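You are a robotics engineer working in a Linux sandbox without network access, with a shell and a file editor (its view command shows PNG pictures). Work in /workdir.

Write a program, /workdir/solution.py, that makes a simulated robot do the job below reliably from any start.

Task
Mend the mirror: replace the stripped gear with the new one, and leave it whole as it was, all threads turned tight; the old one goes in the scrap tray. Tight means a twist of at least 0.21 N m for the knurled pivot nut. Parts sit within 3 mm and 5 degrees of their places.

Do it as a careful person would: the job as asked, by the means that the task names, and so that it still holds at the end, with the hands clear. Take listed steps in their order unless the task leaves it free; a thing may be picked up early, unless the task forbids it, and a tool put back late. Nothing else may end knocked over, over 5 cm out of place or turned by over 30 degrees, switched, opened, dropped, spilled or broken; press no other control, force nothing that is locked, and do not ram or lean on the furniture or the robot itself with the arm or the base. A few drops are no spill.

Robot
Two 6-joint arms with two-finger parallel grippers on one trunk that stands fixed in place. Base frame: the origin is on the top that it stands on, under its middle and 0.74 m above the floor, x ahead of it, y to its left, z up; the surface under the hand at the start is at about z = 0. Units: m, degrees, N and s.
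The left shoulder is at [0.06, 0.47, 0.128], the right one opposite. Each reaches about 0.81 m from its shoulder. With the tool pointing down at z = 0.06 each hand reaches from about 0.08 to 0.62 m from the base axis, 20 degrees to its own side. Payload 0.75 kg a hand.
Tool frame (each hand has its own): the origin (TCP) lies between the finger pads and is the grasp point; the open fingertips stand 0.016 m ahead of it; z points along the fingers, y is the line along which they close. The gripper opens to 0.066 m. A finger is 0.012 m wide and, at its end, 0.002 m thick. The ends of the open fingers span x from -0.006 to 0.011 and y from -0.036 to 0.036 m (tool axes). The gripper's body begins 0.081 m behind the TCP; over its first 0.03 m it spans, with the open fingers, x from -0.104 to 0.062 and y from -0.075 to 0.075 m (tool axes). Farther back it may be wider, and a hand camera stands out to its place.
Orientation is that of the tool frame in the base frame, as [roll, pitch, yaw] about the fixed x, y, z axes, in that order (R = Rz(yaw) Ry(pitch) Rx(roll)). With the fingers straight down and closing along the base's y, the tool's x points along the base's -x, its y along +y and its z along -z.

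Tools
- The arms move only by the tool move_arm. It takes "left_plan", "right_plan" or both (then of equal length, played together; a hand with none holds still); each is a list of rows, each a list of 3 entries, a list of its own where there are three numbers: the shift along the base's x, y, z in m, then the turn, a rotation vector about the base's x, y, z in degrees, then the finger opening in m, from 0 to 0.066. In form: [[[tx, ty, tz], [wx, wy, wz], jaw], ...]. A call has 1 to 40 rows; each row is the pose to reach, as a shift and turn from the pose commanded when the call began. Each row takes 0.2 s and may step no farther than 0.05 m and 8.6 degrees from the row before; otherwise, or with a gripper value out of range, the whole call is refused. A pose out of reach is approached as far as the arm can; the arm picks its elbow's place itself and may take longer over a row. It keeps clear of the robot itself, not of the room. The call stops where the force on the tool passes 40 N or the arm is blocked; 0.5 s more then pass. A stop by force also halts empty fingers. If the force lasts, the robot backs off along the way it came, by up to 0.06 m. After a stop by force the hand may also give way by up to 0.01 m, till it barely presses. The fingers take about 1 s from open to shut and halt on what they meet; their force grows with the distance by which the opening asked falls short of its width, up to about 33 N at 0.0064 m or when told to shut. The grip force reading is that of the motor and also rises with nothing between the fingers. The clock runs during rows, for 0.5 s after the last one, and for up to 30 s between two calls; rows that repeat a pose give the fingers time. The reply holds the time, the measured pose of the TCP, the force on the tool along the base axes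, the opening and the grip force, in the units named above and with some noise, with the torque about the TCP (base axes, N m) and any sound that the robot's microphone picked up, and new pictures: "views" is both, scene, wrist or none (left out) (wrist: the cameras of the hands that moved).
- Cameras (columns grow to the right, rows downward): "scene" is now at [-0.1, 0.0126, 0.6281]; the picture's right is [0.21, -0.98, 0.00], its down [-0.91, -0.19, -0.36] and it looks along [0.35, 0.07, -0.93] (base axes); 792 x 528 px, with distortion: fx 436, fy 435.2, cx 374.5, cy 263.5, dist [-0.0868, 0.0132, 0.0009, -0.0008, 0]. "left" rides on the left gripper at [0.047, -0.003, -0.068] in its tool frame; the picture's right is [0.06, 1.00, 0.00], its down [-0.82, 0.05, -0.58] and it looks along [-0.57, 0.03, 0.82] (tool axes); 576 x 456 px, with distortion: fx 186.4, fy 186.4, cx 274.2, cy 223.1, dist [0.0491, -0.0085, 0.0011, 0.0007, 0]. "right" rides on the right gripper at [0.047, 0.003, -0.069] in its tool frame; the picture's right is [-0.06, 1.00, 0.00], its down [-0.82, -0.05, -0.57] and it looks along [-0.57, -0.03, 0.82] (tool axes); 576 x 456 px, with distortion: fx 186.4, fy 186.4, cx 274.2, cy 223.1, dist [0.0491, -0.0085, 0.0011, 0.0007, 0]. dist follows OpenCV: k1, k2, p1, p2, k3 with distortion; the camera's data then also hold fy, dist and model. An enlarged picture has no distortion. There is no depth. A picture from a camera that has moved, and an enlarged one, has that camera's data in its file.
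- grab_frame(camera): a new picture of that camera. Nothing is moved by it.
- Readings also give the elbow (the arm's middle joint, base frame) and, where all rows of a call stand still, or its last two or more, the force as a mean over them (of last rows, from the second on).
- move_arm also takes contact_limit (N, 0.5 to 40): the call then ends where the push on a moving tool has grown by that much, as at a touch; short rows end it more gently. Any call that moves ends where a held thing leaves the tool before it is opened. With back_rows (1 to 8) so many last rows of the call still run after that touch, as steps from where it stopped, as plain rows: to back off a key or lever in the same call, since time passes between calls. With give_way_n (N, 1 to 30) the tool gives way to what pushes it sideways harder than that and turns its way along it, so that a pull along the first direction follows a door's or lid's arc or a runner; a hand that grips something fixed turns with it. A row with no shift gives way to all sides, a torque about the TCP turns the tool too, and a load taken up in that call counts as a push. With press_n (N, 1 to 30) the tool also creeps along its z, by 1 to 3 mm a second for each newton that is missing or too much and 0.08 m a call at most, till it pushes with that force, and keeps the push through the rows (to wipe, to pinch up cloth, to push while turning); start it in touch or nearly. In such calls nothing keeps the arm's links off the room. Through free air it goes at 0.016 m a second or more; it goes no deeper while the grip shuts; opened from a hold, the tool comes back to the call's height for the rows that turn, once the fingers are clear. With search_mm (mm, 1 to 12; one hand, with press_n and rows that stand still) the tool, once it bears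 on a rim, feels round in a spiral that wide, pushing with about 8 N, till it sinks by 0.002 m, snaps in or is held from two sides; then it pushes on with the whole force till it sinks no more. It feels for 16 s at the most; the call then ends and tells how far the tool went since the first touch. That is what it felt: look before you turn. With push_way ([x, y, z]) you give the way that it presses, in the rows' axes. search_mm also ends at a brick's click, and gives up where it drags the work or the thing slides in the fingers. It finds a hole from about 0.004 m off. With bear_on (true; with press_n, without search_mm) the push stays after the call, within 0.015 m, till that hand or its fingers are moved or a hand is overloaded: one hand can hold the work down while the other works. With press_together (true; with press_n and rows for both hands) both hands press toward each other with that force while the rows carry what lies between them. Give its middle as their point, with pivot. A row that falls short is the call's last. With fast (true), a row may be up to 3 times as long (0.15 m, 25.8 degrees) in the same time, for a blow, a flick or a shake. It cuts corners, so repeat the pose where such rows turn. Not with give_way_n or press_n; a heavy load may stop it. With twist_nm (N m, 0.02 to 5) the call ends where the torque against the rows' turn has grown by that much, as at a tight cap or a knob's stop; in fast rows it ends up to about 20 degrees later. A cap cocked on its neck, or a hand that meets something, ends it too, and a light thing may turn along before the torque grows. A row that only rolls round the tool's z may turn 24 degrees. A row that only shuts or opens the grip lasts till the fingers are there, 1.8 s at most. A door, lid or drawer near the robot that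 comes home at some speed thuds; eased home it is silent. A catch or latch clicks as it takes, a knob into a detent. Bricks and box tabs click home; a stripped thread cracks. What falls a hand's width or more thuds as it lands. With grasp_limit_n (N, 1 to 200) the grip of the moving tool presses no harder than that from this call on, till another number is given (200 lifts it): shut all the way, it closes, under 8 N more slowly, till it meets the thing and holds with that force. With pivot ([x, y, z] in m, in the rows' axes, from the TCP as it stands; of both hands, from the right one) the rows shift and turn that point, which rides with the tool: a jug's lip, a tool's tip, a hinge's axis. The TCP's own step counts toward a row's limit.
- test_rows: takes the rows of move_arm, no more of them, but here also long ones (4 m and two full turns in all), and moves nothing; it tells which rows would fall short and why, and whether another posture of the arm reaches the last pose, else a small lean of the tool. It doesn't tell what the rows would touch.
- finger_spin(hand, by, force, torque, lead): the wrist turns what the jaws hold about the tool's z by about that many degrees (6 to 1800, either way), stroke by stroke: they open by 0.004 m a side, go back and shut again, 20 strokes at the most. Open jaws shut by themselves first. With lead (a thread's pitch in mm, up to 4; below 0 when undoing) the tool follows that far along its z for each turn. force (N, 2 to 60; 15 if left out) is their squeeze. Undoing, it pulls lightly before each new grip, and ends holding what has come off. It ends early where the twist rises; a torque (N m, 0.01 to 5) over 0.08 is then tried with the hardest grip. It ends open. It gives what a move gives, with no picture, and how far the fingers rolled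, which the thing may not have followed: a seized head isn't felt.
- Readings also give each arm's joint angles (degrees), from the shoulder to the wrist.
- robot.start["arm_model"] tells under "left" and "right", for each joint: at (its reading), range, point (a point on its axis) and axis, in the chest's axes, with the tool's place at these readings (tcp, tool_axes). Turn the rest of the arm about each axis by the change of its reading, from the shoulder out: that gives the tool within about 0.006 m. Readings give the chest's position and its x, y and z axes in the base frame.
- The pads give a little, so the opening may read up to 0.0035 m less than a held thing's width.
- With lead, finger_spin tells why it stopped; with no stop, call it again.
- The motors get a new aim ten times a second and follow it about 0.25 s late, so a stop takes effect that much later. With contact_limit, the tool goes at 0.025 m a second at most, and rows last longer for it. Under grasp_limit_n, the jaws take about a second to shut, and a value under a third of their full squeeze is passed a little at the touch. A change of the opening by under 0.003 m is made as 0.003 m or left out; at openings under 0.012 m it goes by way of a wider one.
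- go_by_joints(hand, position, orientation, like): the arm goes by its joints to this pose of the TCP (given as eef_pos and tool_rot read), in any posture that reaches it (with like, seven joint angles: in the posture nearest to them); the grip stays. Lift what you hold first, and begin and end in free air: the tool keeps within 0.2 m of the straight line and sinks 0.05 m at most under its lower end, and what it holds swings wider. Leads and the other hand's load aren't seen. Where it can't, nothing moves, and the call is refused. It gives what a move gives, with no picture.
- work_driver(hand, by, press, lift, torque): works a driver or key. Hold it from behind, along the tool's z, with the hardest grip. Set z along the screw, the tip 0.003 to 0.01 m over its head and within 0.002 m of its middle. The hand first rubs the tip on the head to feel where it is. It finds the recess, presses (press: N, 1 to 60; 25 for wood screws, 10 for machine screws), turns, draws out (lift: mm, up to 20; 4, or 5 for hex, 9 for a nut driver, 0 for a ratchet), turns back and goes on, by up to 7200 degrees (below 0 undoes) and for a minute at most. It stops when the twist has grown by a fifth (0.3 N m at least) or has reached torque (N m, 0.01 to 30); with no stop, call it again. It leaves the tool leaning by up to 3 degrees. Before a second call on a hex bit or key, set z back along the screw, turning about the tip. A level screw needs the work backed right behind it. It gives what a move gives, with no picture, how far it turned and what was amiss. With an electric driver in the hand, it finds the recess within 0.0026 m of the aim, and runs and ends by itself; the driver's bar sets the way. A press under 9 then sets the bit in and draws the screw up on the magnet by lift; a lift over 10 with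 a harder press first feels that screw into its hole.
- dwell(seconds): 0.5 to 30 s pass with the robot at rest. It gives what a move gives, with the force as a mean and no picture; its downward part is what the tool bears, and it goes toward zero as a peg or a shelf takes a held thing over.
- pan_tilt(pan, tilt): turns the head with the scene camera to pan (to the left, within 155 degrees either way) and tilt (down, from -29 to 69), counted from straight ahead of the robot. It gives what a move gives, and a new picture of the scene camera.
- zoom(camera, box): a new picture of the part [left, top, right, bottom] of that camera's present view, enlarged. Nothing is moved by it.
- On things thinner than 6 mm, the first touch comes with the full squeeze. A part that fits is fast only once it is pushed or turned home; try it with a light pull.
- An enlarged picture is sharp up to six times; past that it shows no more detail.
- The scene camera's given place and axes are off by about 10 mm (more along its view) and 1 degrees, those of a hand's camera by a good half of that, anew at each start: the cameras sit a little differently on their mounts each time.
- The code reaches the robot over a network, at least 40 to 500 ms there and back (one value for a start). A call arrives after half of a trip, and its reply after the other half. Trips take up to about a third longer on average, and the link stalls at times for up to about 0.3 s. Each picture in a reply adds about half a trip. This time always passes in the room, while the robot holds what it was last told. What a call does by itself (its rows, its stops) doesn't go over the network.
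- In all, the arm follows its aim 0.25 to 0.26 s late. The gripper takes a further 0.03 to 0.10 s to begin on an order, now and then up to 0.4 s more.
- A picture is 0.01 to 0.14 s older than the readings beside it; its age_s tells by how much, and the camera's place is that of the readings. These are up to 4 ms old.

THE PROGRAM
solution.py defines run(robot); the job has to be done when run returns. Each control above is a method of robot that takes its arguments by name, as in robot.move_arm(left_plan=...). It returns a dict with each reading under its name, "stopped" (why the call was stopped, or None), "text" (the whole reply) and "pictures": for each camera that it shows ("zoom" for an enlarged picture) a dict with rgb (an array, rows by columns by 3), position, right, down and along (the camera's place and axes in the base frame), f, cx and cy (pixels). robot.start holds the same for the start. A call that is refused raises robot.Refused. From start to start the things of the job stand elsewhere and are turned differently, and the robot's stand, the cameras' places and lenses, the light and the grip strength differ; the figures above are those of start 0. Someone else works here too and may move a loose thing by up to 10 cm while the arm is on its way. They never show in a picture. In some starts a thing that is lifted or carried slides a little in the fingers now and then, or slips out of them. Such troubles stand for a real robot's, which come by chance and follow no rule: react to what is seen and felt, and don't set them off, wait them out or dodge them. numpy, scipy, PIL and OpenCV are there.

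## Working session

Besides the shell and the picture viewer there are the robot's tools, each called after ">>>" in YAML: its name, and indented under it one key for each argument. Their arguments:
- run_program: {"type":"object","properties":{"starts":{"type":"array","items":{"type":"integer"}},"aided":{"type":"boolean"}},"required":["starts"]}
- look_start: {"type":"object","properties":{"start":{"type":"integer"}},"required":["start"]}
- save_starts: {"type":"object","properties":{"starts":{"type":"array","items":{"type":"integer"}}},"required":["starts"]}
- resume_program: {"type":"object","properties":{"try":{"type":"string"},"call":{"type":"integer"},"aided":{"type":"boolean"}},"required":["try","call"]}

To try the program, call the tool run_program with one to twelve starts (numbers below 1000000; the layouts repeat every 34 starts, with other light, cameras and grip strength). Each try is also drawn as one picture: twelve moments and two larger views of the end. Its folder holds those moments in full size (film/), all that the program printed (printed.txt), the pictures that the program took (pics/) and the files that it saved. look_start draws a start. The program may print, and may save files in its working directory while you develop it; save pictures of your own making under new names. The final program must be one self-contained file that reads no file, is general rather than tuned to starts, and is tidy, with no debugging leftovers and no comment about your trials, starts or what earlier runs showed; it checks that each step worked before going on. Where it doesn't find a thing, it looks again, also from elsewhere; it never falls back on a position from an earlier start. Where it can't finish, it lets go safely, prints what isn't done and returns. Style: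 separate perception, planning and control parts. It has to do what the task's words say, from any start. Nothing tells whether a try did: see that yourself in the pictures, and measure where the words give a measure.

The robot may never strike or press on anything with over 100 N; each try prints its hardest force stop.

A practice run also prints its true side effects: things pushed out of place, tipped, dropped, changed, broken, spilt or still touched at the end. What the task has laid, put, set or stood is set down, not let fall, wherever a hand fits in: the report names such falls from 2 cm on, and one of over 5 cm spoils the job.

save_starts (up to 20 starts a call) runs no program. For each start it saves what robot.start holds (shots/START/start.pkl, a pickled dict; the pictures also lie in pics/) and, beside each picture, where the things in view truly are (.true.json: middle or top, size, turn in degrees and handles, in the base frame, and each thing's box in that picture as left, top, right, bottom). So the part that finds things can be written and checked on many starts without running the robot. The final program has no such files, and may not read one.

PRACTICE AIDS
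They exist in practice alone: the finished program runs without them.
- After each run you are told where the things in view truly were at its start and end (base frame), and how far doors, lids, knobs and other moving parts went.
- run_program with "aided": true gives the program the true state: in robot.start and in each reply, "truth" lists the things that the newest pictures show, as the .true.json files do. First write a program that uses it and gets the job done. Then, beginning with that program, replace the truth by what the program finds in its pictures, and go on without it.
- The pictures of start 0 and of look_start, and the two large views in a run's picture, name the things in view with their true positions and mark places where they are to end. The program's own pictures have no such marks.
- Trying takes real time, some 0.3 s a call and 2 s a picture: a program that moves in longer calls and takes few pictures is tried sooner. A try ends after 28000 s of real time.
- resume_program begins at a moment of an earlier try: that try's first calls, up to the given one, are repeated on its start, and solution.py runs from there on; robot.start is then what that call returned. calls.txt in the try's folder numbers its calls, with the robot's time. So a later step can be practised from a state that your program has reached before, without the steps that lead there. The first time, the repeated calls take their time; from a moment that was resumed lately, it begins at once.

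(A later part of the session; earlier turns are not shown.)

```bash
cd /workdir && cat src/f1_lookout.py src/g_repair.py
```

```text
# ======================================================================================
# The job
# ======================================================================================

class Lookout:
    """Keeps what is known of the bench up to date, with the head's camera and the hands' cameras."""

    TILT = 69
    # How far, in turn and shift, a hand's view of the mirror may differ from what was known of it.
    FROM_OVERVIEW = np.array([0.1 * DEG, 0.1 * DEG, 1.2 * DEG, 0.01, 0.01, 0.0005])
    FROM_OTHER_HAND = np.array([0.4 * DEG, 0.4 * DEG, 0.8 * DEG, 0.002, 0.002, 0.002])

    def __init__(self, link, bench, hands):
        self.link, self.bench, self.hands = link, bench, hands
        self.head_shift = np.zeros(3)

    def head_shot(self, picture):
        return Shot(picture, shifted(Shot.given_frame(picture), self.head_shift))

    def overview(self, pan=0, tilt=TILT):
        shot = self.head_shot(self.link.call("pan_tilt", pan=pan, tilt=tilt)["pictures"]["scene"])
        for hand in self.hands:
            shot.mask_out(*hand.hulls)
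        return shot

    def survey(self):
        """Find the mirror and what stands round it. The mirror's height corrects that of the head's camera."""
        bench = self.bench
        for pan, tilt in ((0, self.TILT), (30, 62), (-30, 62), (0, 50)):
            shot = self.overview(pan, tilt)
            mirror = spot_mirror(shot, bench.mounted)
            if mirror is not None:
                bench.mirror, self.head_shift = levelled(mirror), -mirror[2, 3] * UP
                shot.frame = shifted(shot.frame, self.head_shift)
                board = spot_board(shot, bench.mirror)
                bench.clutter = [] if board is None else [solid.moved(board) for solid in BOARD]
                bench.edge = spot_table_edge(shot, bench.mirror, bench.obstacles())
                self.look_round(shot)
                return
        raise Trouble("the mirror is not to be seen")

    def look_round(self, shot=None):
        """See afresh where the table is bare and where the tray stands."""
        bench, shot = self.bench, shot or self.overview()
        self.note_tray(shot)
        bench.note_table(spot_bare_table(shot, bench.obstacles()))

    def note_tray(self, shot):
        tray = spot_tray(shot, self.bench.mirror)
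        if tray is not None:
            self.bench.tray = tray
        return tray is not None

    def see_mirror(self, hand, known, at_post):
        """The mirror's pose as a hand's camera sees it, from over the post or from beside the head."""
        position = place(known, 0.28 * UP) if at_post else plan_side_view(hand.chain, known)
        outward = -known[:3, 0] if at_post else position - known[:3, 3]
        doubt = [0.012, 0.012, 0.005] if at_post else [0.008, 0.008, 0.003]
        for rise, least_support in ((0.0, 0.65), (0.05, 0.6), (-0.03, 0.5)):
            hand.go_to_view(position + rise * UP, np.arctan2(outward[1], outward[0]))
            shot = hand.look(place(known, grid([-0.135, 0.12], [-0.08, 0.08], [0.0, 0.11])))
            fit = find_mirror_from_hand(shot, known, self.bench.mounted, doubt)
            note("find mirror", hand.name, fit, known)
            if fit.support > least_support:
                return fit.frame
        raise Trouble(f"the {hand.name} camera does not find the mirror")

    def calibrate(self, hand, at_post):
        """Learn from a view of the mirror how the arm's readings are off."""
        bench, known = self.bench, levelled(self.bench.mirror)
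        if hand.calibrated:
            return
        seen = self.see_mirror(hand, known, at_post)
        seen = hand.level_by(seen, known, self.FROM_OVERVIEW if at_post else self.FROM_OTHER_HAND)
        if at_post:
            bench.mirror = seen
            self.sight_post(hand)
            bench.mirror = hand.level_by(bench.mirror, known, self.FROM_OVERVIEW)
            shift = (bench.mirror - known)[:3, 3] * [1, 1, 0]
            self.head_shift += shift
            bench.clutter = [solid.moved(pose(shift)) for solid in bench.clutter]
        hand.calibrated = True

    def view_drive(self, hand, covered):
        """Go over the drive; returns a shot of it and the plate."""
        mirror = self.bench.mirror
        hand.travel(mirror @ hanging([0.016, 0, 0.21] if covered else [0, 0, 0.18], np.pi))
        return hand.look(place(mirror, grid([-0.10, 0.10], [-0.065, 0.065], [0.01, 0.09])), past_load=True)

    def sight_post(self, hand):
        """Go over the post and refine the mirror's pose from there; returns the shots, the closest last."""
        bench = self.bench
        shots = [self.view_drive(hand, COVER in bench.mounted)]
        if COVER not in bench.mounted:
            shots.append(hand.see(raised(bench.mirror, 0.07), 0.028, 0.075))
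        fit = fit_mirror(shots, bench.mirror, bench.mounted)
        note("sight post", "", fit, bench.mirror)
        if fit.support < 0.4:
            raise Trouble("the hand's camera has lost the mirror")
        bench.mirror = fit.frame
        return shots

    def search_mirror(self, hand, part):
        """Look for a fallen part on the drive and on the plate; returns whether it is there."""
        bench, hand.jaw = self.bench, part.opening
        if part is COVER:
            frame = find_loose_cover(self.view_drive(hand, covered=True), bench.mirror)
        else:
            shots = self.sight_post(hand)
            if COVER not in bench.mounted and height_on_post(shots[-1], bench.mirror, part):
                bench.mounted.append(part)
                return True
            frame = find_on_plate(shots[0], bench.mirror, part)
        if frame is not None:
            bench.find(part, frame)
        return frame is not None

    def view_from_hand(self, hand, place_, heading, height):
        hand.go_to_view(np.r_[place_[:2], height], heading)
        return hand.look(), hand.look

    def view_from_head(self):
        shot = self.overview()
        self.look_round(shot)
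        return shot, lambda points: self.head_shot(
            self.link.call("zoom", camera="scene", box=zoom_box(shot, points))["pictures"]["zoom"])

    def views(self, last_seen):
        """Wide shots of the table, each with the means to enlarge a part of it."""
        hands = sorted((hand for hand in self.hands if hand.load is None), key=lambda hand: hand.resting)
        if last_seen is not None and hands:
            self.calibrate(hands[0], at_post=False)
            yield self.view_from_hand(hands[0], last_seen[:3, 3], heading_of(hands[0].pose), 0.26)
        yield self.view_from_head()
        for hand in hands:
            self.calibrate(hand, at_post=False)
            side = np.sign(hand.chain.shoulder[1])
            for x, y, heading in ((0.30, 0.08, 90), (0.30, 0.30, 90), (0.03, 0.24, 180), (0.20, 0.20, 0)):
                yield self.view_from_hand(hand, np.array([x, side * y, 0]), side * heading * DEG, 0.30)

    def search_table(self, part):
        """Look for a part where it was last seen, and then all over the table; returns whether it is there."""
        bench, last_seen = self.bench, self.bench.last_seen.get(part)
        below = [] if last_seen is None else [place(last_seen, part.middle)]
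        for shot, enlarge in self.views(last_seen):
            for spot in map(bench.spot_under, spot_likely_places(shot, part, bench.obstacles())[:5] + below):
                close = enlarge(spot + space_over(part.body.half[0] + 0.03, part.height))
                frame = recognise(close, part, spot, 0.025)
                if frame is not None:
                    bench.find(part, bench.standing(part, frame))
                    return True
            below = []
        return False

    def view_end_of_cover(self, hand):
        """Look at a cover that lies on its side from beyond one end, to see which end is the open one."""
        cover = self.bench.lying[COVER]
        middle = place(cover, COVER.middle)
        outward = cover[:3, 2] * np.sign(cover[:3, 2] @ (hand.chain.shoulder + [0.2, 0, 0] - middle) + 1e-9)
        hand.go_to_view(middle + 0.1 * outward + 0.15 * UP, np.arctan2(outward[1], outward[0]))
        if is_reversed(hand.see(cover, COVER.body.half[0] + 0.02, COVER.height), cover):
            self.bench.find(COVER, cover @ COVER.flip)


class Repair:
    """The steps of the repair. Each picks up from wherever a failed attempt has left things."""

    ATTEMPTS = 8

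    def __init__(self, robot):
        self.link, self.bench = Link(robot), Bench()
        self.hands = [Hand(self.link, name, self.bench) for name in ("left", "right")]
        self.hands[0].partner, self.hands[1].partner = self.hands[::-1]
        self.lookout = Lookout(self.link, self.bench, self.hands)
        self.porter = Porter(self.bench, self.lookout)
        self.fitter = None

    def steps(self):
        yield "look over the bench", self.get_ready
        for part in (COVER, NUT, SPRING, RING, OLD_GEAR):
            yield f"take off the {part.name}", partial(self.remove, part)
        for part in (NEW_GEAR, RING, SPRING, NUT, COVER):
            yield f"put on the {part.name}", partial(self.install, part)
        yield "lay the stripped gear in the scrap tray", self.scrap
        yield "clear the hands", self.stand_clear

    def get_ready(self):
        if self.fitter is None:
            for hand in self.hands:
                hand.calibrate_camera()
            self.lookout.survey()
            hand = min(self.hands, key=lambda hand: place(inverse(self.bench.mirror), hand.chain.shoulder)[0])
            self.fitter = Fitter(hand, self.bench, self.lookout)
        self.lookout.calibrate(self.fitter.hand, at_post=True)
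        if not self.lookout.search_table(NEW_GEAR):
            raise Trouble("the new gear is not to be found")

    def locate(self, part):
        """Make sure that a part's whereabouts are known; one that fell may have come down on the mirror."""
        bench = self.bench
        if part in bench.mounted or part in bench.lying or any(hand.load is part for hand in self.hands):
            return
        searches = [partial(self.lookout.search_mirror, self.fitter.hand), self.lookout.search_table]
        off_post = (bench.last_seen[part] - bench.mirror)[:3, 3]
        if length(off_post[:2]) > 0.06 + 0.6 * off_post[2]:
            searches.reverse()
        if not any(search(part) for search in searches):
            raise Trouble(f"the {part.name} is not to be found")

    def remove(self, part):
        hand, bench = self.fitter.hand, self.bench
        self.locate(part)
        if part in bench.mounted:
            self.fitter.take_off(part)
        elif part in bench.lying and bench.over_drive(bench.lying[part]):
            self.porter.fetch(hand, part, LEANING)
        if hand.load is part:
            self.porter.park(hand, self.scrapper if part is OLD_GEAR else None, LEANING, or_anywhere=True)

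    @property
    def scrapper(self):
        """The hand on the tray's side."""
        if self.bench.tray is None:
            return self.fitter.hand.partner
        return min(self.hands, key=lambda hand: length(hand.chain.shoulder - self.bench.tray[:3, 3]))

    def scrap(self):
        hand = self.scrapper
        self.locate(OLD_GEAR)
        if OLD_GEAR in self.bench.lying and self.bench.in_tray(self.bench.lying[OLD_GEAR]):
            return
        if hand.load is None:
            self.porter.fetch(hand, OLD_GEAR, LEANING)
        self.porter.lay_in_tray(hand)

    def install(self, part):
        hand, bench = self.fitter.hand, self.bench
        if hand.load is not None and not (hand.load is part and self.fitter.holds_squarely()):
            self.porter.park(hand, hand)
        for other in (COVER, part):
            self.locate(other)
        if part in bench.mounted:
            self.fitter.take_off(part)
        if hand.load is None:
            self.porter.fetch(hand, part)
        self.fitter.bring_over_post()
        self.fitter.put_on(part)

    def stand_clear(self):
        for hand in self.hands:
            hand.rest()

    def back_off(self):
        """Draw the hands straight up from whatever they were at; a part that is on the post stays there."""
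        for hand in self.hands:
            if not hand.resting:
                hand.anchor()
                if hand.load in self.bench.mounted:
                    hand.let_go()
                over_post = length((hand.pose - self.bench.mirror)[:2, 3]) < 0.05
                hand.rise(max(0.0, (0.22 if over_post else 0.12) - hand.pose[2, 3]))

    def attempt(self, step, attempts=ATTEMPTS):
        """Do a step, backing off and trying again after trouble or after a fit that broke down on a poor picture."""
        for attempt in range(attempts):
            try:
                if attempt and self.bench.mirror is not None:
                    self.back_off()
                return step()
            except (Trouble, ValueError, LookupError) as trouble:
                note("TROUBLE", trouble if isinstance(trouble, Trouble) else "EXC " + __import__("traceback").format_exc())
                last = trouble
        raise Trouble(last)

    def put_away(self, hand):
        if hand.load is not None:
            self.porter.park(hand)
        hand.rest()

    def give_up(self):
        """Set down what the hands hold, and take them out of the way."""
        if self.bench.mirror is not None:
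            for step in (self.back_off, *(partial(self.put_away, hand) for hand in self.hands)):
                with suppress(Trouble):
                    self.attempt(step, 3)

    def carry_out(self):
        steps = list(self.steps())
        for index, (name, step) in enumerate(steps):
            mark(self, name, index)
            try:
                self.attempt(step)
            except Trouble as trouble:
                self.give_up()
                print(f"Stopped: {trouble}. Not done: {'; '.join(name for name, _ in steps[index:])}.")
                return
        print("The mirror is mended, and the stripped gear lies in the scrap tray.")


def run(robot):
    Repair(robot).carry_out()
```

```bash
cd /workdir && cat src/c1_edges.py src/c2_models.py
```

```text
# ======================================================================================
# Perception
# ======================================================================================

class Shot:
    """A picture with its lens, the camera's pose, and a mask of what is not the robot's hand."""

    def __init__(self, picture, frame=None):
        self.rgb = np.asarray(picture["rgb"])
        self.size = np.array(self.rgb.shape[1::-1])
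        self.focal = np.array([picture["f"], picture.get("fy", picture["f"])], float)
        self.middle = np.array([picture["cx"], picture["cy"]], float)
        self.dist = np.array(picture.get("dist", np.zeros(5)), float)
        self.frame = self.given_frame(picture) if frame is None else frame
        self.free = np.ones(self.rgb.shape[:2], bool)
        level = max(60.0, float(np.percentile(self.rgb, 92)))
        self.tone = cv2.GaussianBlur(np.sqrt(self.rgb.astype(np.float32) / level + 0.01), (0, 0), 0.8)

    @staticmethod
    def given_frame(picture):
        left, _, right = np.linalg.svd(np.c_[picture["right"], picture["down"], picture["along"]])
        return pose(picture["position"], left @ right)

    @property
    def eye(self):
        return self.frame[:3, 3]

    def within(self, frame):
        """The same shot with its pose given in another frame."""
        shot = copy(self)
        shot.frame = inverse(frame) @ self.frame
        return shot

    def without(self, solids, margin=0.0):
        """The same shot with these solids left out."""
        shot = copy(self)
        shot.mask_out(*(solid.grown(margin).corners for solid in solids))
        return shot

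    def mask_out(self, *hulls):
        """Leave out the pixels that the convex hulls of these sets of points cover."""
        covered = np.zeros(self.free.shape, np.uint8)
        for points in hulls:
            if ((points - self.eye) @ self.frame[:3, 2]).min() > 0.005:
                corners = np.rint(np.clip(self.project(points), -3000, 3000)).astype(np.int32)
                cv2.fillConvexPoly(covered, cv2.convexHull(corners), 1)
        self.free = self.free & (cv2.dilate(covered, np.ones((7, 7), np.uint8)) == 0)

    def project(self, points):
        local = (np.asarray(points, float) - self.eye) @ self.frame[:3, :3]
        depth = np.maximum(local[..., 2], 1e-4)
        x, y = local[..., 0] / depth, local[..., 1] / depth
        if self.dist.any():
            k1, k2, p1, p2 = self.dist[:4]
            r = np.minimum(x * x + y * y, 5.0)
            gain = 1 + k1 * r + k2 * r * r
            x, y = (x * gain + 2 * p1 * x * y + p2 * (r + 2 * x * x),
                    y * gain + 2 * p2 * x * y + p1 * (r + 2 * y * y))
        return np.stack([x, y], -1) * self.focal + self.middle

    def rays(self, pixels):
        lens = np.array([[self.focal[0], 0, self.middle[0]], [0, self.focal[1], self.middle[1]], [0, 0, 1]])
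        flat = cv2.undistortPoints(np.array(pixels, float).reshape(-1, 1, 2), lens, self.dist).reshape(-1, 2)
        return np.c_[flat, np.ones(len(flat))] @ self.frame[:3, :3].T

    def on_level(self, pixels, height):
        """Where the pixels' rays meet a horizontal plane."""
        rays = self.rays(pixels)
        return self.eye + rays * ((height - self.eye[2]) / np.minimum(rays[:, 2], -1e-3))[:, None]

    def cells(self, pixels):
        """Row and column indices of pixels, held inside the picture."""
        whole = np.clip(np.rint(pixels), 0, self.size - 1).astype(int)
        return whole[..., 1], whole[..., 0]

    def shows(self, pixels, border=3):
        inside = np.all((pixels > border) & (pixels < self.size - 1 - border), -1)
        return inside & self.free[self.cells(pixels)]

    def sample(self, image, pixels):
        pixels = np.clip(pixels, -1e4, 1e4).astype(np.float32)
        return cv2.remap(image, pixels[..., 0], pixels[..., 1], cv2.INTER_LINEAR,
                         borderMode=cv2.BORDER_REPLICATE)

    def trace(self, outline):
        """Pixels of an outline's samples, and the unit normals of its image there."""
        pixels = self.project(outline[:, :3])
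        along = unit(self.project(outline[:, :3] + 1e-5 * outline[:, 3:6]) - pixels)
        return pixels, np.c_[-along[:, 1], along[:, 0]]

    def edges_near(self, pixels, normals, shades, reach):
        """For each pixel, the offset along its normal to the likeliest edge, and its strength."""
        steps = np.arange(-reach - 1, reach + 1.01, 0.5)
        along = np.c_[normals[:, 1], -normals[:, 0]]
        lines = pixels[:, None] + steps[:, None] * normals[:, None]
        profile = sum(self.sample(self.tone, lines + side * along[:, None]) for side in (-1.5, 0, 1.5)) / 3
        slope, steps = profile[:, 2:] - profile[:, :-2], steps[1:-1]
        strength = np.linalg.norm(slope, axis=2)
        strength[slope.sum(2) * shades[:, None] < 0] = 0
        peak = np.zeros(strength.shape, bool)
        peak[:, 1:-1] = (strength[:, 1:-1] >= strength[:, 2:]) & (strength[:, 1:-1] > strength[:, :-2])
        merit = np.sqrt(strength) * np.exp(-0.5 * (steps / (0.7 * reach)) ** 2) * peak
        best = np.clip(merit.argmax(1), 1, len(steps) - 2)
        rows = np.arange(len(best))
        before, at, after = (strength[rows, best + k] for k in (-1, 0, 1))
        refine = 0.25 * (before - after) / np.minimum(before - 2 * at + after, -1e-9)
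        return steps[best] + np.clip(refine, -0.5, 0.5), at * peak[rows, best]

    def slopes(self, blur):
        """Brightness gradient of the picture, softly capped, for a search that tolerates offsets."""
        grey = cv2.GaussianBlur(self.tone.mean(2), (0, 0), blur)
        slope = np.stack([cv2.Sobel(grey, cv2.CV_32F, 1, 0), cv2.Sobel(grey, cv2.CV_32F, 0, 1)], -1)
        slope *= blur / 8
        return slope / (np.linalg.norm(slope, axis=2, keepdims=True) + 0.03) * self.free[..., None]


@dataclass
class Fit:
    """A pose found in pictures; support is the share of the visible outline that lies on edges."""
    frame: np.ndarray
    support: float
    seen: int

    @property
    def merit(self):
        return self.support * self.seen / (self.seen + 20)


FAINTEST_EDGE = 0.02


def visible_edges(shot, outline_of, frame):
    """The samples of a thing's outline that the shot can show: outline, pixels and normals."""
    outline = moved_outline(frame, outline_of(place(inverse(frame), shot.eye)))
    pixels, normals = shot.trace(outline)
    shown = shot.shows(pixels)
    return outline[shown], pixels[shown], normals[shown]


def fit_outline(views, start, spread, reaches, expected=None):
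    """Refine a pose until the outlines lie on the pictures' edges.

    views holds (shot, outline_of) pairs, where outline_of gives the outline that an eye
    at some place in the thing's frame sees. spread is how far the pose may be from the
    expected one, in turn and shift; reaches are the search widths in pixels, round by round.
    """
    frame, expected = start, start if expected is None else expected
    stiffness = np.diag(np.asarray(spread, float) ** -2)
    hits = []
    for reach in reaches:
        slopes, offsets, hits = [], [], []
        for shot, outline_of in views:
            outline, pixels, normals = visible_edges(shot, outline_of, frame)
            if not len(outline):
                continue
            offset, strength = shot.edges_near(pixels, normals, outline[:, 6], reach)
            found = strength > FAINTEST_EDGE
            pull = np.stack([((shot.project(outline[:, :3] + 1e-5 * axis) - pixels) * normals).sum(1)
                             for axis in np.eye(3)], 1) / 1e-5
            slopes.append(np.c_[np.cross(outline[:, :3] - frame[:3, 3], pull), pull][found])
            offsets.append(offset[found])
            hits.append(found & (abs(offset) < 1.2))
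        if not slopes:
            return Fit(frame, 0.0, 0)
        slopes, offsets, step = np.vstack(slopes), np.concatenate(offsets), np.zeros(6)
        away = difference(frame, expected)
        for scale in np.maximum(reach * np.array([0.5, 0.35, 0.25, 0.2]), 0.5):
            weights = 1 / (1 + ((offsets - slopes @ step) / scale) ** 2) / (2 * scale) ** 2
            step = np.linalg.solve(slopes.T @ (weights[:, None] * slopes) + stiffness,
                                   slopes.T @ (weights * offsets) - stiffness @ away)
        frame = nudged(frame, step)
    hits = np.concatenate(hits)
    return Fit(frame, float(hits.mean()), len(hits))


def best_shifts(shot, outline_of, frame, shifts, count, blur=2.0, slopes=None):
    """The few shifts of a pose, far apart in the picture, at which its outline best meets edges."""
    outline = moved_outline(frame, outline_of(place(inverse(frame), shot.eye)))
    outline = outline[::max(1, len(outline) // 160)]
    normals = shot.trace(outline)[1]
    pixels = shot.project(outline[None, :, :3] + shifts[:, None])
    slopes = shot.slopes(blur) if slopes is None else slopes
    across = (slopes[shot.cells(pixels)] * normals).sum(2)
    shown = shot.shows(pixels)
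    merits = (np.where(outline[:, 6] == 0, 0.6 * abs(across), across * outline[:, 6]) * shown).sum(1)
    merits = merits / (shown.sum(1) + 0.25 * len(outline))
    probes, chosen = pixels[:, ::len(outline) // 6], []
    for _ in range(count):
        best = int(merits.argmax())
        chosen.append((float(merits[best]), shifted(frame, shifts[best])))
        merits = np.where(abs(probes - probes[best]).max((1, 2)) < 2.5 * blur, -1, merits)
    return chosen


def search_outline(shot, outline_of, guesses, within, spread, blur=2.5):
    """Fits of an outline, best first, within some distance sideways and in height of any of several guesses."""
    step = max(within[0] / 40, 0.8 * blur * length(shot.eye - guesses[0][:3, 3]) / shot.focal[0])
    across = np.arange(-within[0], within[0] + step / 2, step)
    shifts, slopes = grid(across, across, np.unique([-within[1], 0, within[1]])), shot.slopes(blur)
    starts = [start for guess in guesses for start in best_shifts(shot, outline_of, guess, shifts, 2, blur, slopes)]
    starts.sort(key=lambda start: -start[0])
    fits = [fit_outline([(shot, outline_of)], start, spread, (10, 7, 5, 3, 2, 2)) for _, start in starts[:6]]
    return sorted(fits, key=lambda fit: -fit.merit)


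# ---- The hand as its own camera sees it ----------------------------------------------

def finger_outline(gap):
    """The fingers' edges against the background, in the tool frame."""
    edges = []
    for side in (-1, 1):
        near = np.array([TIP_NEAR, side * gap / 2, TIP_AHEAD])
        far = np.array([TIP_FAR, side * gap / 2, TIP_AHEAD])
        back, ridge = FINGER_BACK * [1, side, 1], FINGER_RIDGE * [1, side, 1]
        outer = near + [0, side * TIP_THICKNESS, 0]
        edges += [segment(near - [0.001, 0, 0], far + [0.001, 0, 0], 8, side),
                  segment(far + 0.001 * back, far + 0.045 * back, 30, side),
                  segment(outer + 0.001 * ridge, outer + 0.025 * ridge, 24, -side)]
    return np.vstack(edges)


def mask_fingers(shot, tool, gap):
    slices = [np.vstack([finger_corners(gap, depth), finger_corners(gap, depth + 0.005)])
              for depth in np.arange(0, 0.061, 0.005)]
    shot.mask_out(*(place(tool, corners * [1, side, 1]) for corners in slices for side in (-1, 1)))


def find_fingers(shots, gaps):
    """Where the tool frame truly lies, from shots whose poses are given in the supposed tool frame."""
    views = [(shot, lambda eye, gap=gap: finger_outline(gap)) for shot, gap in zip(shots, gaps)]
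    across = np.arange(-0.016, 0.0161, 0.001)
    shifts = grid(across, across, np.arange(-0.028, 0.0281, 0.002)) @ shots[0].frame[:3, :3].T
    starts = [start for view in views for _, start in best_shifts(*view, np.eye(4), shifts, 4, blur=3.0)]
    best = Fit(np.eye(4), 0.0, 0)
    for _ in range(3):
        fits = [fit_outline(views, start, [0.012] * 3 + [0.01] * 3, (14, 10, 7, 5, 3, 2, 2), np.eye(4))
                for start in starts]
        best = max([best, *fits], key=lambda fit: fit.support)
        starts = [shifted(best.frame, step) for step in 0.003 * np.vstack([np.eye(3), -np.eye(3)])]
    return best

# ---- The mirror and its parts --------------------------------------------------------

def part_outline(part, eye, teeth=True):
    """The edges of a part that an eye at this place in its frame sees."""
    if part is COVER:
        return box_outline(part.body, eye, 0.002)
    if eye[2] < part.height / 2:
        return moved_outline(part.flip, part_outline(part, place(part.flip, eye), teeth))
    core = Solid.drum(0.0, 0.0, part.radius - 0.0004, 0.0, part.height - 0.0008)
    rise = (eye[2] - part.height) / np.hypot(*eye[:2]).clip(1e-6)
    edges = []
    for radius, depth in part.rims if rise > 0.1 else ():
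        rim = circle(radius, part.height - depth, 48)
        if depth > 0.0 and part is not SPRING:
            facing = unit(rim[:, :2]) @ unit(eye[:2]) * (1 if radius > 0.012 else -1)
            rim = rim[facing > -0.3]
        edges.append(rim)
    if part.teeth and rise > 0.5:
        return np.vstack(edges + [teeth_outline(part) if teeth else circle(part.radius - 0.001, part.height, 48)])
    if part.teeth or rise <= 0.1:
        edges.append(unhidden(circle(part.radius, part.height - 0.0005, 64), eye, [core]))
    edges.append(unhidden(circle(part.radius, 0.0005, 64), eye, [core]))
    if np.hypot(*eye[:2]) > 1.2 * part.radius:
        for side in (-1, 1):
            angle = np.arctan2(eye[1], eye[0]) + side * np.arccos(part.radius / np.hypot(*eye[:2]))
            foot = about_z(angle) @ [part.radius, 0, 0]
            edges.append(segment(foot, foot + part.height * UP, round(part.height / 0.002)))
    return np.vstack(edges)


def teeth_outline(gear):
    pitch = 2 * np.pi / gear.teeth
    tooth = ((0.0179, -0.36), (0.0202, -0.14), (0.0202, 0.14), (0.0179, 0.36))
    return polygon([about_z((index + share) * pitch) @ [radius, 0, gear.height]
                    for index in range(gear.teeth) for radius, share in tooth], 0.002)


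def mirror_outline(eye, mounted):
    """The edges of the mirror's plate and drive that an eye sees, with these parts on it."""
    corners = np.array([about_z(angle) @ [0, 0.0058, 0] for angle in np.arange(6) * 60 * DEG])
    edges = [box_outline(PLATE, eye, 0.005), box_outline(BRACKET, eye, 0.005, creases=True)]
    edges += [polygon(bolt + corners, 0.002, 1) for bolt in BOLTS]
    solids = [*MIRROR_BODY, *(part.body.moved(part.mounted) for part in mounted if part is not COVER)]
    if COVER in mounted:
        cover = COVER.body.moved(COVER.mounted)
        outline = box_outline(cover, eye, 0.003)
        edges.append(outline[outline[:, 2] > 0.075])
        solids.append(Solid(cover.frame, cover.half - 0.002))
    else:
        deck = rectangle(-0.031, 0.060, 0.0291, 0.0594, 0.004)
        edges += [deck[deck[:, 0] < 0.059],
                  rectangle(-0.0247, 0.0535, 0.0246, 0.0668, 0.004),
                  rectangle(-0.0217, 0.0519, 0.0218, 0.0668, 0.004),
                  circle(POST_RADIUS, POST_TOP, 24)]
    return unhidden(np.vstack(edges), eye, solids)


def fit_part(shots, part, start, spread, reaches, expected=None):
    """Refine a part's pose; the teeth of a gear are tried in several positions."""
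    views = [(shot, lambda eye: part_outline(part, eye)) for shot in shots]
    expected = start if expected is None else expected
    fits = [fit_outline(views, start @ upright([0, 0, 0], phase), spread, reaches,
                        expected @ upright([0, 0, 0], phase)) for phase in part.phases]
    return max(fits, key=lambda fit: fit.support)


def face_tones(shot, cover, axis, side):
    """The picture's tones on one face of the cover at this pose; None if too little of that face shows."""
    body = COVER.body.moved(cover)
    points, eye = grid(*[np.linspace(-0.75, 0.75, 7)] * 3) * body.half, place(inverse(body.frame), shot.eye)
    points[:, axis] = side * body.half[axis]
    pixels = shot.project(place(body.frame, points))
    pixels = pixels[shot.shows(pixels)]
    if len(pixels) < 0.2 * len(points) or side * eye[axis] - body.half[axis] < 0.1 * length(eye):
        return None
    return shot.tone[shot.cells(pixels)].mean(1)


def has_plain_top(shot, cover):
    """Whether the uppermost face of the cover at this pose is all of one tone, as it has to be."""
    tones = face_tones(shot, cover, *plumb_axis(cover))
    return tones is not None and np.ptp(np.percentile(tones, [5, 95])) < 0.15


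def is_reversed(shot, cover):
    """Whether the cover's black hollow shows where this pose has its top, or its top where the hollow should be."""
    for side in (1, -1):
        tones = face_tones(shot, cover, 2, side)
        if tones is not None:
            return (np.median(tones) < 0.25) == (side > 0)
    return False


def best_fit(fits, guess):
    return max(fits, key=lambda fit: fit.merit, default=Fit(guess, 0.0, 0))


def fits_near(shot, part, guesses, within, tilt):
    """Fits of a part within some distance of any of several guesses, which may be tilted by some angle."""
    spread = [tilt, tilt, 0.1, 0.02, 0.02, 0.008]
    rough = search_outline(shot, partial(part_outline, part, teeth=False), guesses, (within, 0.008), spread)
    starts = [guesses[0], *(fit.frame for fit in rough)]
    fits = [fit_part([shot], part, start, spread, (10, 7, 5, 3, 2, 2)) for start in starts]
    return [fit for fit in fits if part is not COVER or has_plain_top(shot, fit.frame)]


def find_part(shot, part, guess, within):
    """The best fit of a part near a guess, which also tells how and at what height it rests."""
    askew = not np.allclose(squared(guess), guess[:3, :3], atol=1e-4)
    rolled = part is not COVER and not is_upright(guess)
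    turns = sorted(np.arange(-75, 91, 15) * DEG, key=abs) if rolled or part is COVER else [0.0]
    guesses = [spun(guess, angle, part.middle) for angle in turns]
    height, lowest = place(guess, part.middle)[2], -0.022 if rolled else -0.009
    best = best_fit([fit for fit in fits_near(shot, part, guesses, within, 0.1 if askew or rolled else 0.02)
                     if lowest < place(fit.frame, part.middle)[2] - height < 0.013], guess)
    if part is COVER and best.seen and is_reversed(shot, best.frame):
        best.frame = best.frame @ part.flip
    middle, axes = place(best.frame, part.middle), best.frame[:3, :3] if askew else squared(best.frame)
    if rolled:
        # From the side, a part's size tells its distance badly; the surface under it tells more.
        middle = shot.on_level(shot.project(middle), height)[0]
    return Fit(pose(middle - axes @ part.middle, axes), best.support, best.seen)


def green_share(shot, points):
    return Colours(shot).green[shot.cells(shot.project(points))].mean()


def convincing(shot, part, fit):
    """A fit's pose if it is good enough to be the part, else None. The spring is told by its colour as well."""
    if part is SPRING:
        coils = place(fit.frame, part.middle + 0.85 * (part.points - part.middle))
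        note("green", float(green_share(shot, coils)))
        return fit.frame if fit.merit > 0.5 * part.likeness and green_share(shot, coils) > 0.35 else None
    return fit.frame if fit.merit > 0.68 * part.likeness else None


def recognise(shot, part, spot, within):
    """A part's pose if it shows near a spot, in any of the ways that it can rest; else None."""
    fits = []
    for stance in part.stances:
        fits.append(find_part(shot, part, part.resting(spot, stance), within))
        note("search", part.name, fits[-1], part.resting(spot, stance), spot)
        if fits[-1].merit > 0.8 * part.likeness:
            break
    return convincing(shot, part, best_fit(fits, None))


def find_on_plate(shot, mirror, part):
    """A part's pose if it stands on the mirror's plate beside the drive; else None."""
    spots = place(mirror, grid([-0.04, 0.0, 0.04, 0.08], [-0.05, 0.05], [PLATE.top]))
    best = best_fit([find_part(shot, part, upright(spot), 0.02) for spot in spots], mirror)
    note("on plate", part.name, best)
    return convincing(shot, part, best)


def find_loose_cover(shot, mirror):
    """The cover's pose if it has come down on the drive, however askew; else None."""
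    seat = mirror @ raised(COVER.mounted, 0.006)
    tips = [np.zeros(3), *(15 * DEG * np.vstack([np.eye(3)[:2], -np.eye(3)[:2]]))]
    guesses = [seat @ pose(0.06 * length(tip) * UP, about_z(angle) @ turn(tip))
               for tip in tips for angle in np.array([0, -15, 15, -30, 30]) * DEG]
    fit = best_fit(fits_near(shot, COVER, guesses, 0.03, 0.1), seat)
    note("loose cover", fit, seat)
    return fit.frame if fit.support > 0.62 else None


def fit_held(shot, part, grip):
    """A held part's pose, from a shot given in the tool's frame; between the pads it may slide and swing."""
    spread = [0.012, 0.05, 0.05, 0.004, 0.0005, 0.004]
    fit = fit_part([shot], part, grip, spread, (12, 8, 6, 4, 3, 2))
    far, good = (0.014, 0.85) if part is COVER else (0.008, 0.62)
    slides = grid(np.arange(-far, far + 1e-4, 0.0005), [0.0], np.arange(-far, far + 1e-4, 0.001))
    for swing in np.array([0, -8, 8, -16, 16]) * DEG:
        if fit.support > good:
            break
        swung = nudged(grip, np.array([0, swing, 0, 0, 0, 0]))
        for _, start in best_shifts(shot, lambda eye: part_outline(part, eye, teeth=False), swung, slides, 2, 3.0):
            other = fit_part([shot], part, start, spread, (8, 6, 4, 3, 2))
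            fit = other if other.support > fit.support + 0.04 else fit
    return fit


SEATED_WITHIN = 0.003


def shows_spring_top(shot, mirror):
    """Whether the green of the spring's top coil shows all round the post."""
    coil = unhidden(circle(0.0123, SPRING.seat + 0.021, 36), place(inverse(mirror), shot.eye), [THREAD])
    return green_share(shot, place(mirror, coil[:, :3])) > 0.65


def height_on_post(shot, mirror, part):
    """How high a part sits on the post, going by the edges of its top; None if it does not show there."""
    def top_outline(eye, height):
        outline = part_outline(part, eye)
        post = [solid.moved(pose([0, 0, -height])) for solid in (SHANK, THREAD)]
        return outline if part is COVER else unhidden(outline[outline[:, 2] > part.height - 0.002], eye, post)

    if part in (SPRING, NUT) and shows_spring_top(shot, mirror):
        return SPRING.seat if part is SPRING else None
    if part is SPRING:
        return None
    spread = [0.03] * 3 + [0.003] * 3 if part is COVER else [0.005, 0.005, 0.1, 0.0007, 0.0007, 0.002]
    matches = [(0.0, None)]
    for height, phase in product(np.arange(part.seat, POST_TOP + 0.001, 0.003), part.phases):
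        start = mirror @ raised(part.mounted, height - part.seat) @ upright([0, 0, 0], phase)
        fit = fit_outline([(shot, partial(top_outline, height=height))], start, spread, (12, 8, 5, 3, 2, 2))
        found, share = inverse(mirror) @ fit.frame, fit.support * min(1.0, fit.seen / 40)
        if length((found - part.mounted)[:2, 3]) < 0.004:
            seated = abs(found[2, 3] - part.seat) < SEATED_WITHIN and share > 0.55
            matches.append((1.4 * share, part.seat) if seated else (share, found[2, 3]))
    share, height = max(matches, key=lambda match: match[0])
    note("on post", part.name, share, height and round(1e3 * (height - part.seat), 1))
    return height if share > (0.3 if part is NUT else 0.75) else None


def fit_mirror(shots, start, mounted):
    views = [(shot, lambda eye: mirror_outline(eye, mounted)) for shot in shots]
    return fit_outline(views, start, [0.03] * 3 + [0.015] * 3, (10, 7, 5, 3, 2, 2))


def find_mirror(shot, guess, mounted):
    """The best fit of the mirror within a few centimetres of a guess."""
    guesses = [guess @ upright([0, 0, 0], angle * DEG) for angle in (-6, -3, 0, 3, 6)]
    spread = [0.012, 0.012, 0.03] + [0.015] * 3
    return search_outline(shot, partial(mirror_outline, mounted=mounted), guesses, (0.05, 0.02), spread)[0]


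def mirror_creases(eye, mounted):
    """The plate's bevel and the bracket's inner face, which from aside show better than their silhouettes."""
    corners = [(-0.084, y, z) for y, z in ((-0.058, 0.02), (-0.058, 0.078), (0.058, 0.078), (0.058, 0.02))]
    edges = [segment(*ends, count, -1) for *ends, count in zip(corners, corners[1:], (14, 29, 14))]
    solids = [solid for solid in MIRROR_BODY if solid is not SAIL] + [part.body.moved(part.mounted) for part in mounted]
    return unhidden(np.vstack([*edges, rectangle(-0.109, 0.0993, 0.061, 0.011, 0.005)]), eye, solids)


def find_mirror_from_hand(shot, known, mounted, doubt):
    """The mirror as a hand's camera sees it. The camera is turned by some degrees, and shifted within a doubt."""
    camera, spread = pose(shot.eye), np.r_[[2.5 * DEG] * 3, doubt]
    mirror = inverse(camera) @ known

    def outline_of(eye):
        eye = place(inverse(mirror), eye)
        return moved_outline(mirror, np.vstack([mirror_outline(eye, mounted), mirror_creases(eye, mounted)]))

    shifts, slopes = grid(*[np.linspace(-2, 2, 21) * doubt[0]] * 2, [0.0]), shot.slopes(2.5)
    starts = [best_shifts(shot, outline_of, pose(shot.eye, turn(vector)), shifts, 1, 2.5, slopes)[0]
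              for vector in grid(*[np.arange(-6, 7, 3) * DEG] * 3)]
    starts.sort(key=lambda start: -start[0])
    fits = [fit_outline([(shot, outline_of)], start, spread, (10, 7, 5, 3, 2, 2), camera) for _, start in starts[:12]]
    best = max(fits, key=lambda fit: fit.merit - 0.003 * length(difference(fit.frame, camera) / spread) ** 2)
    return Fit(best.frame @ mirror, best.support, best.seen)
```

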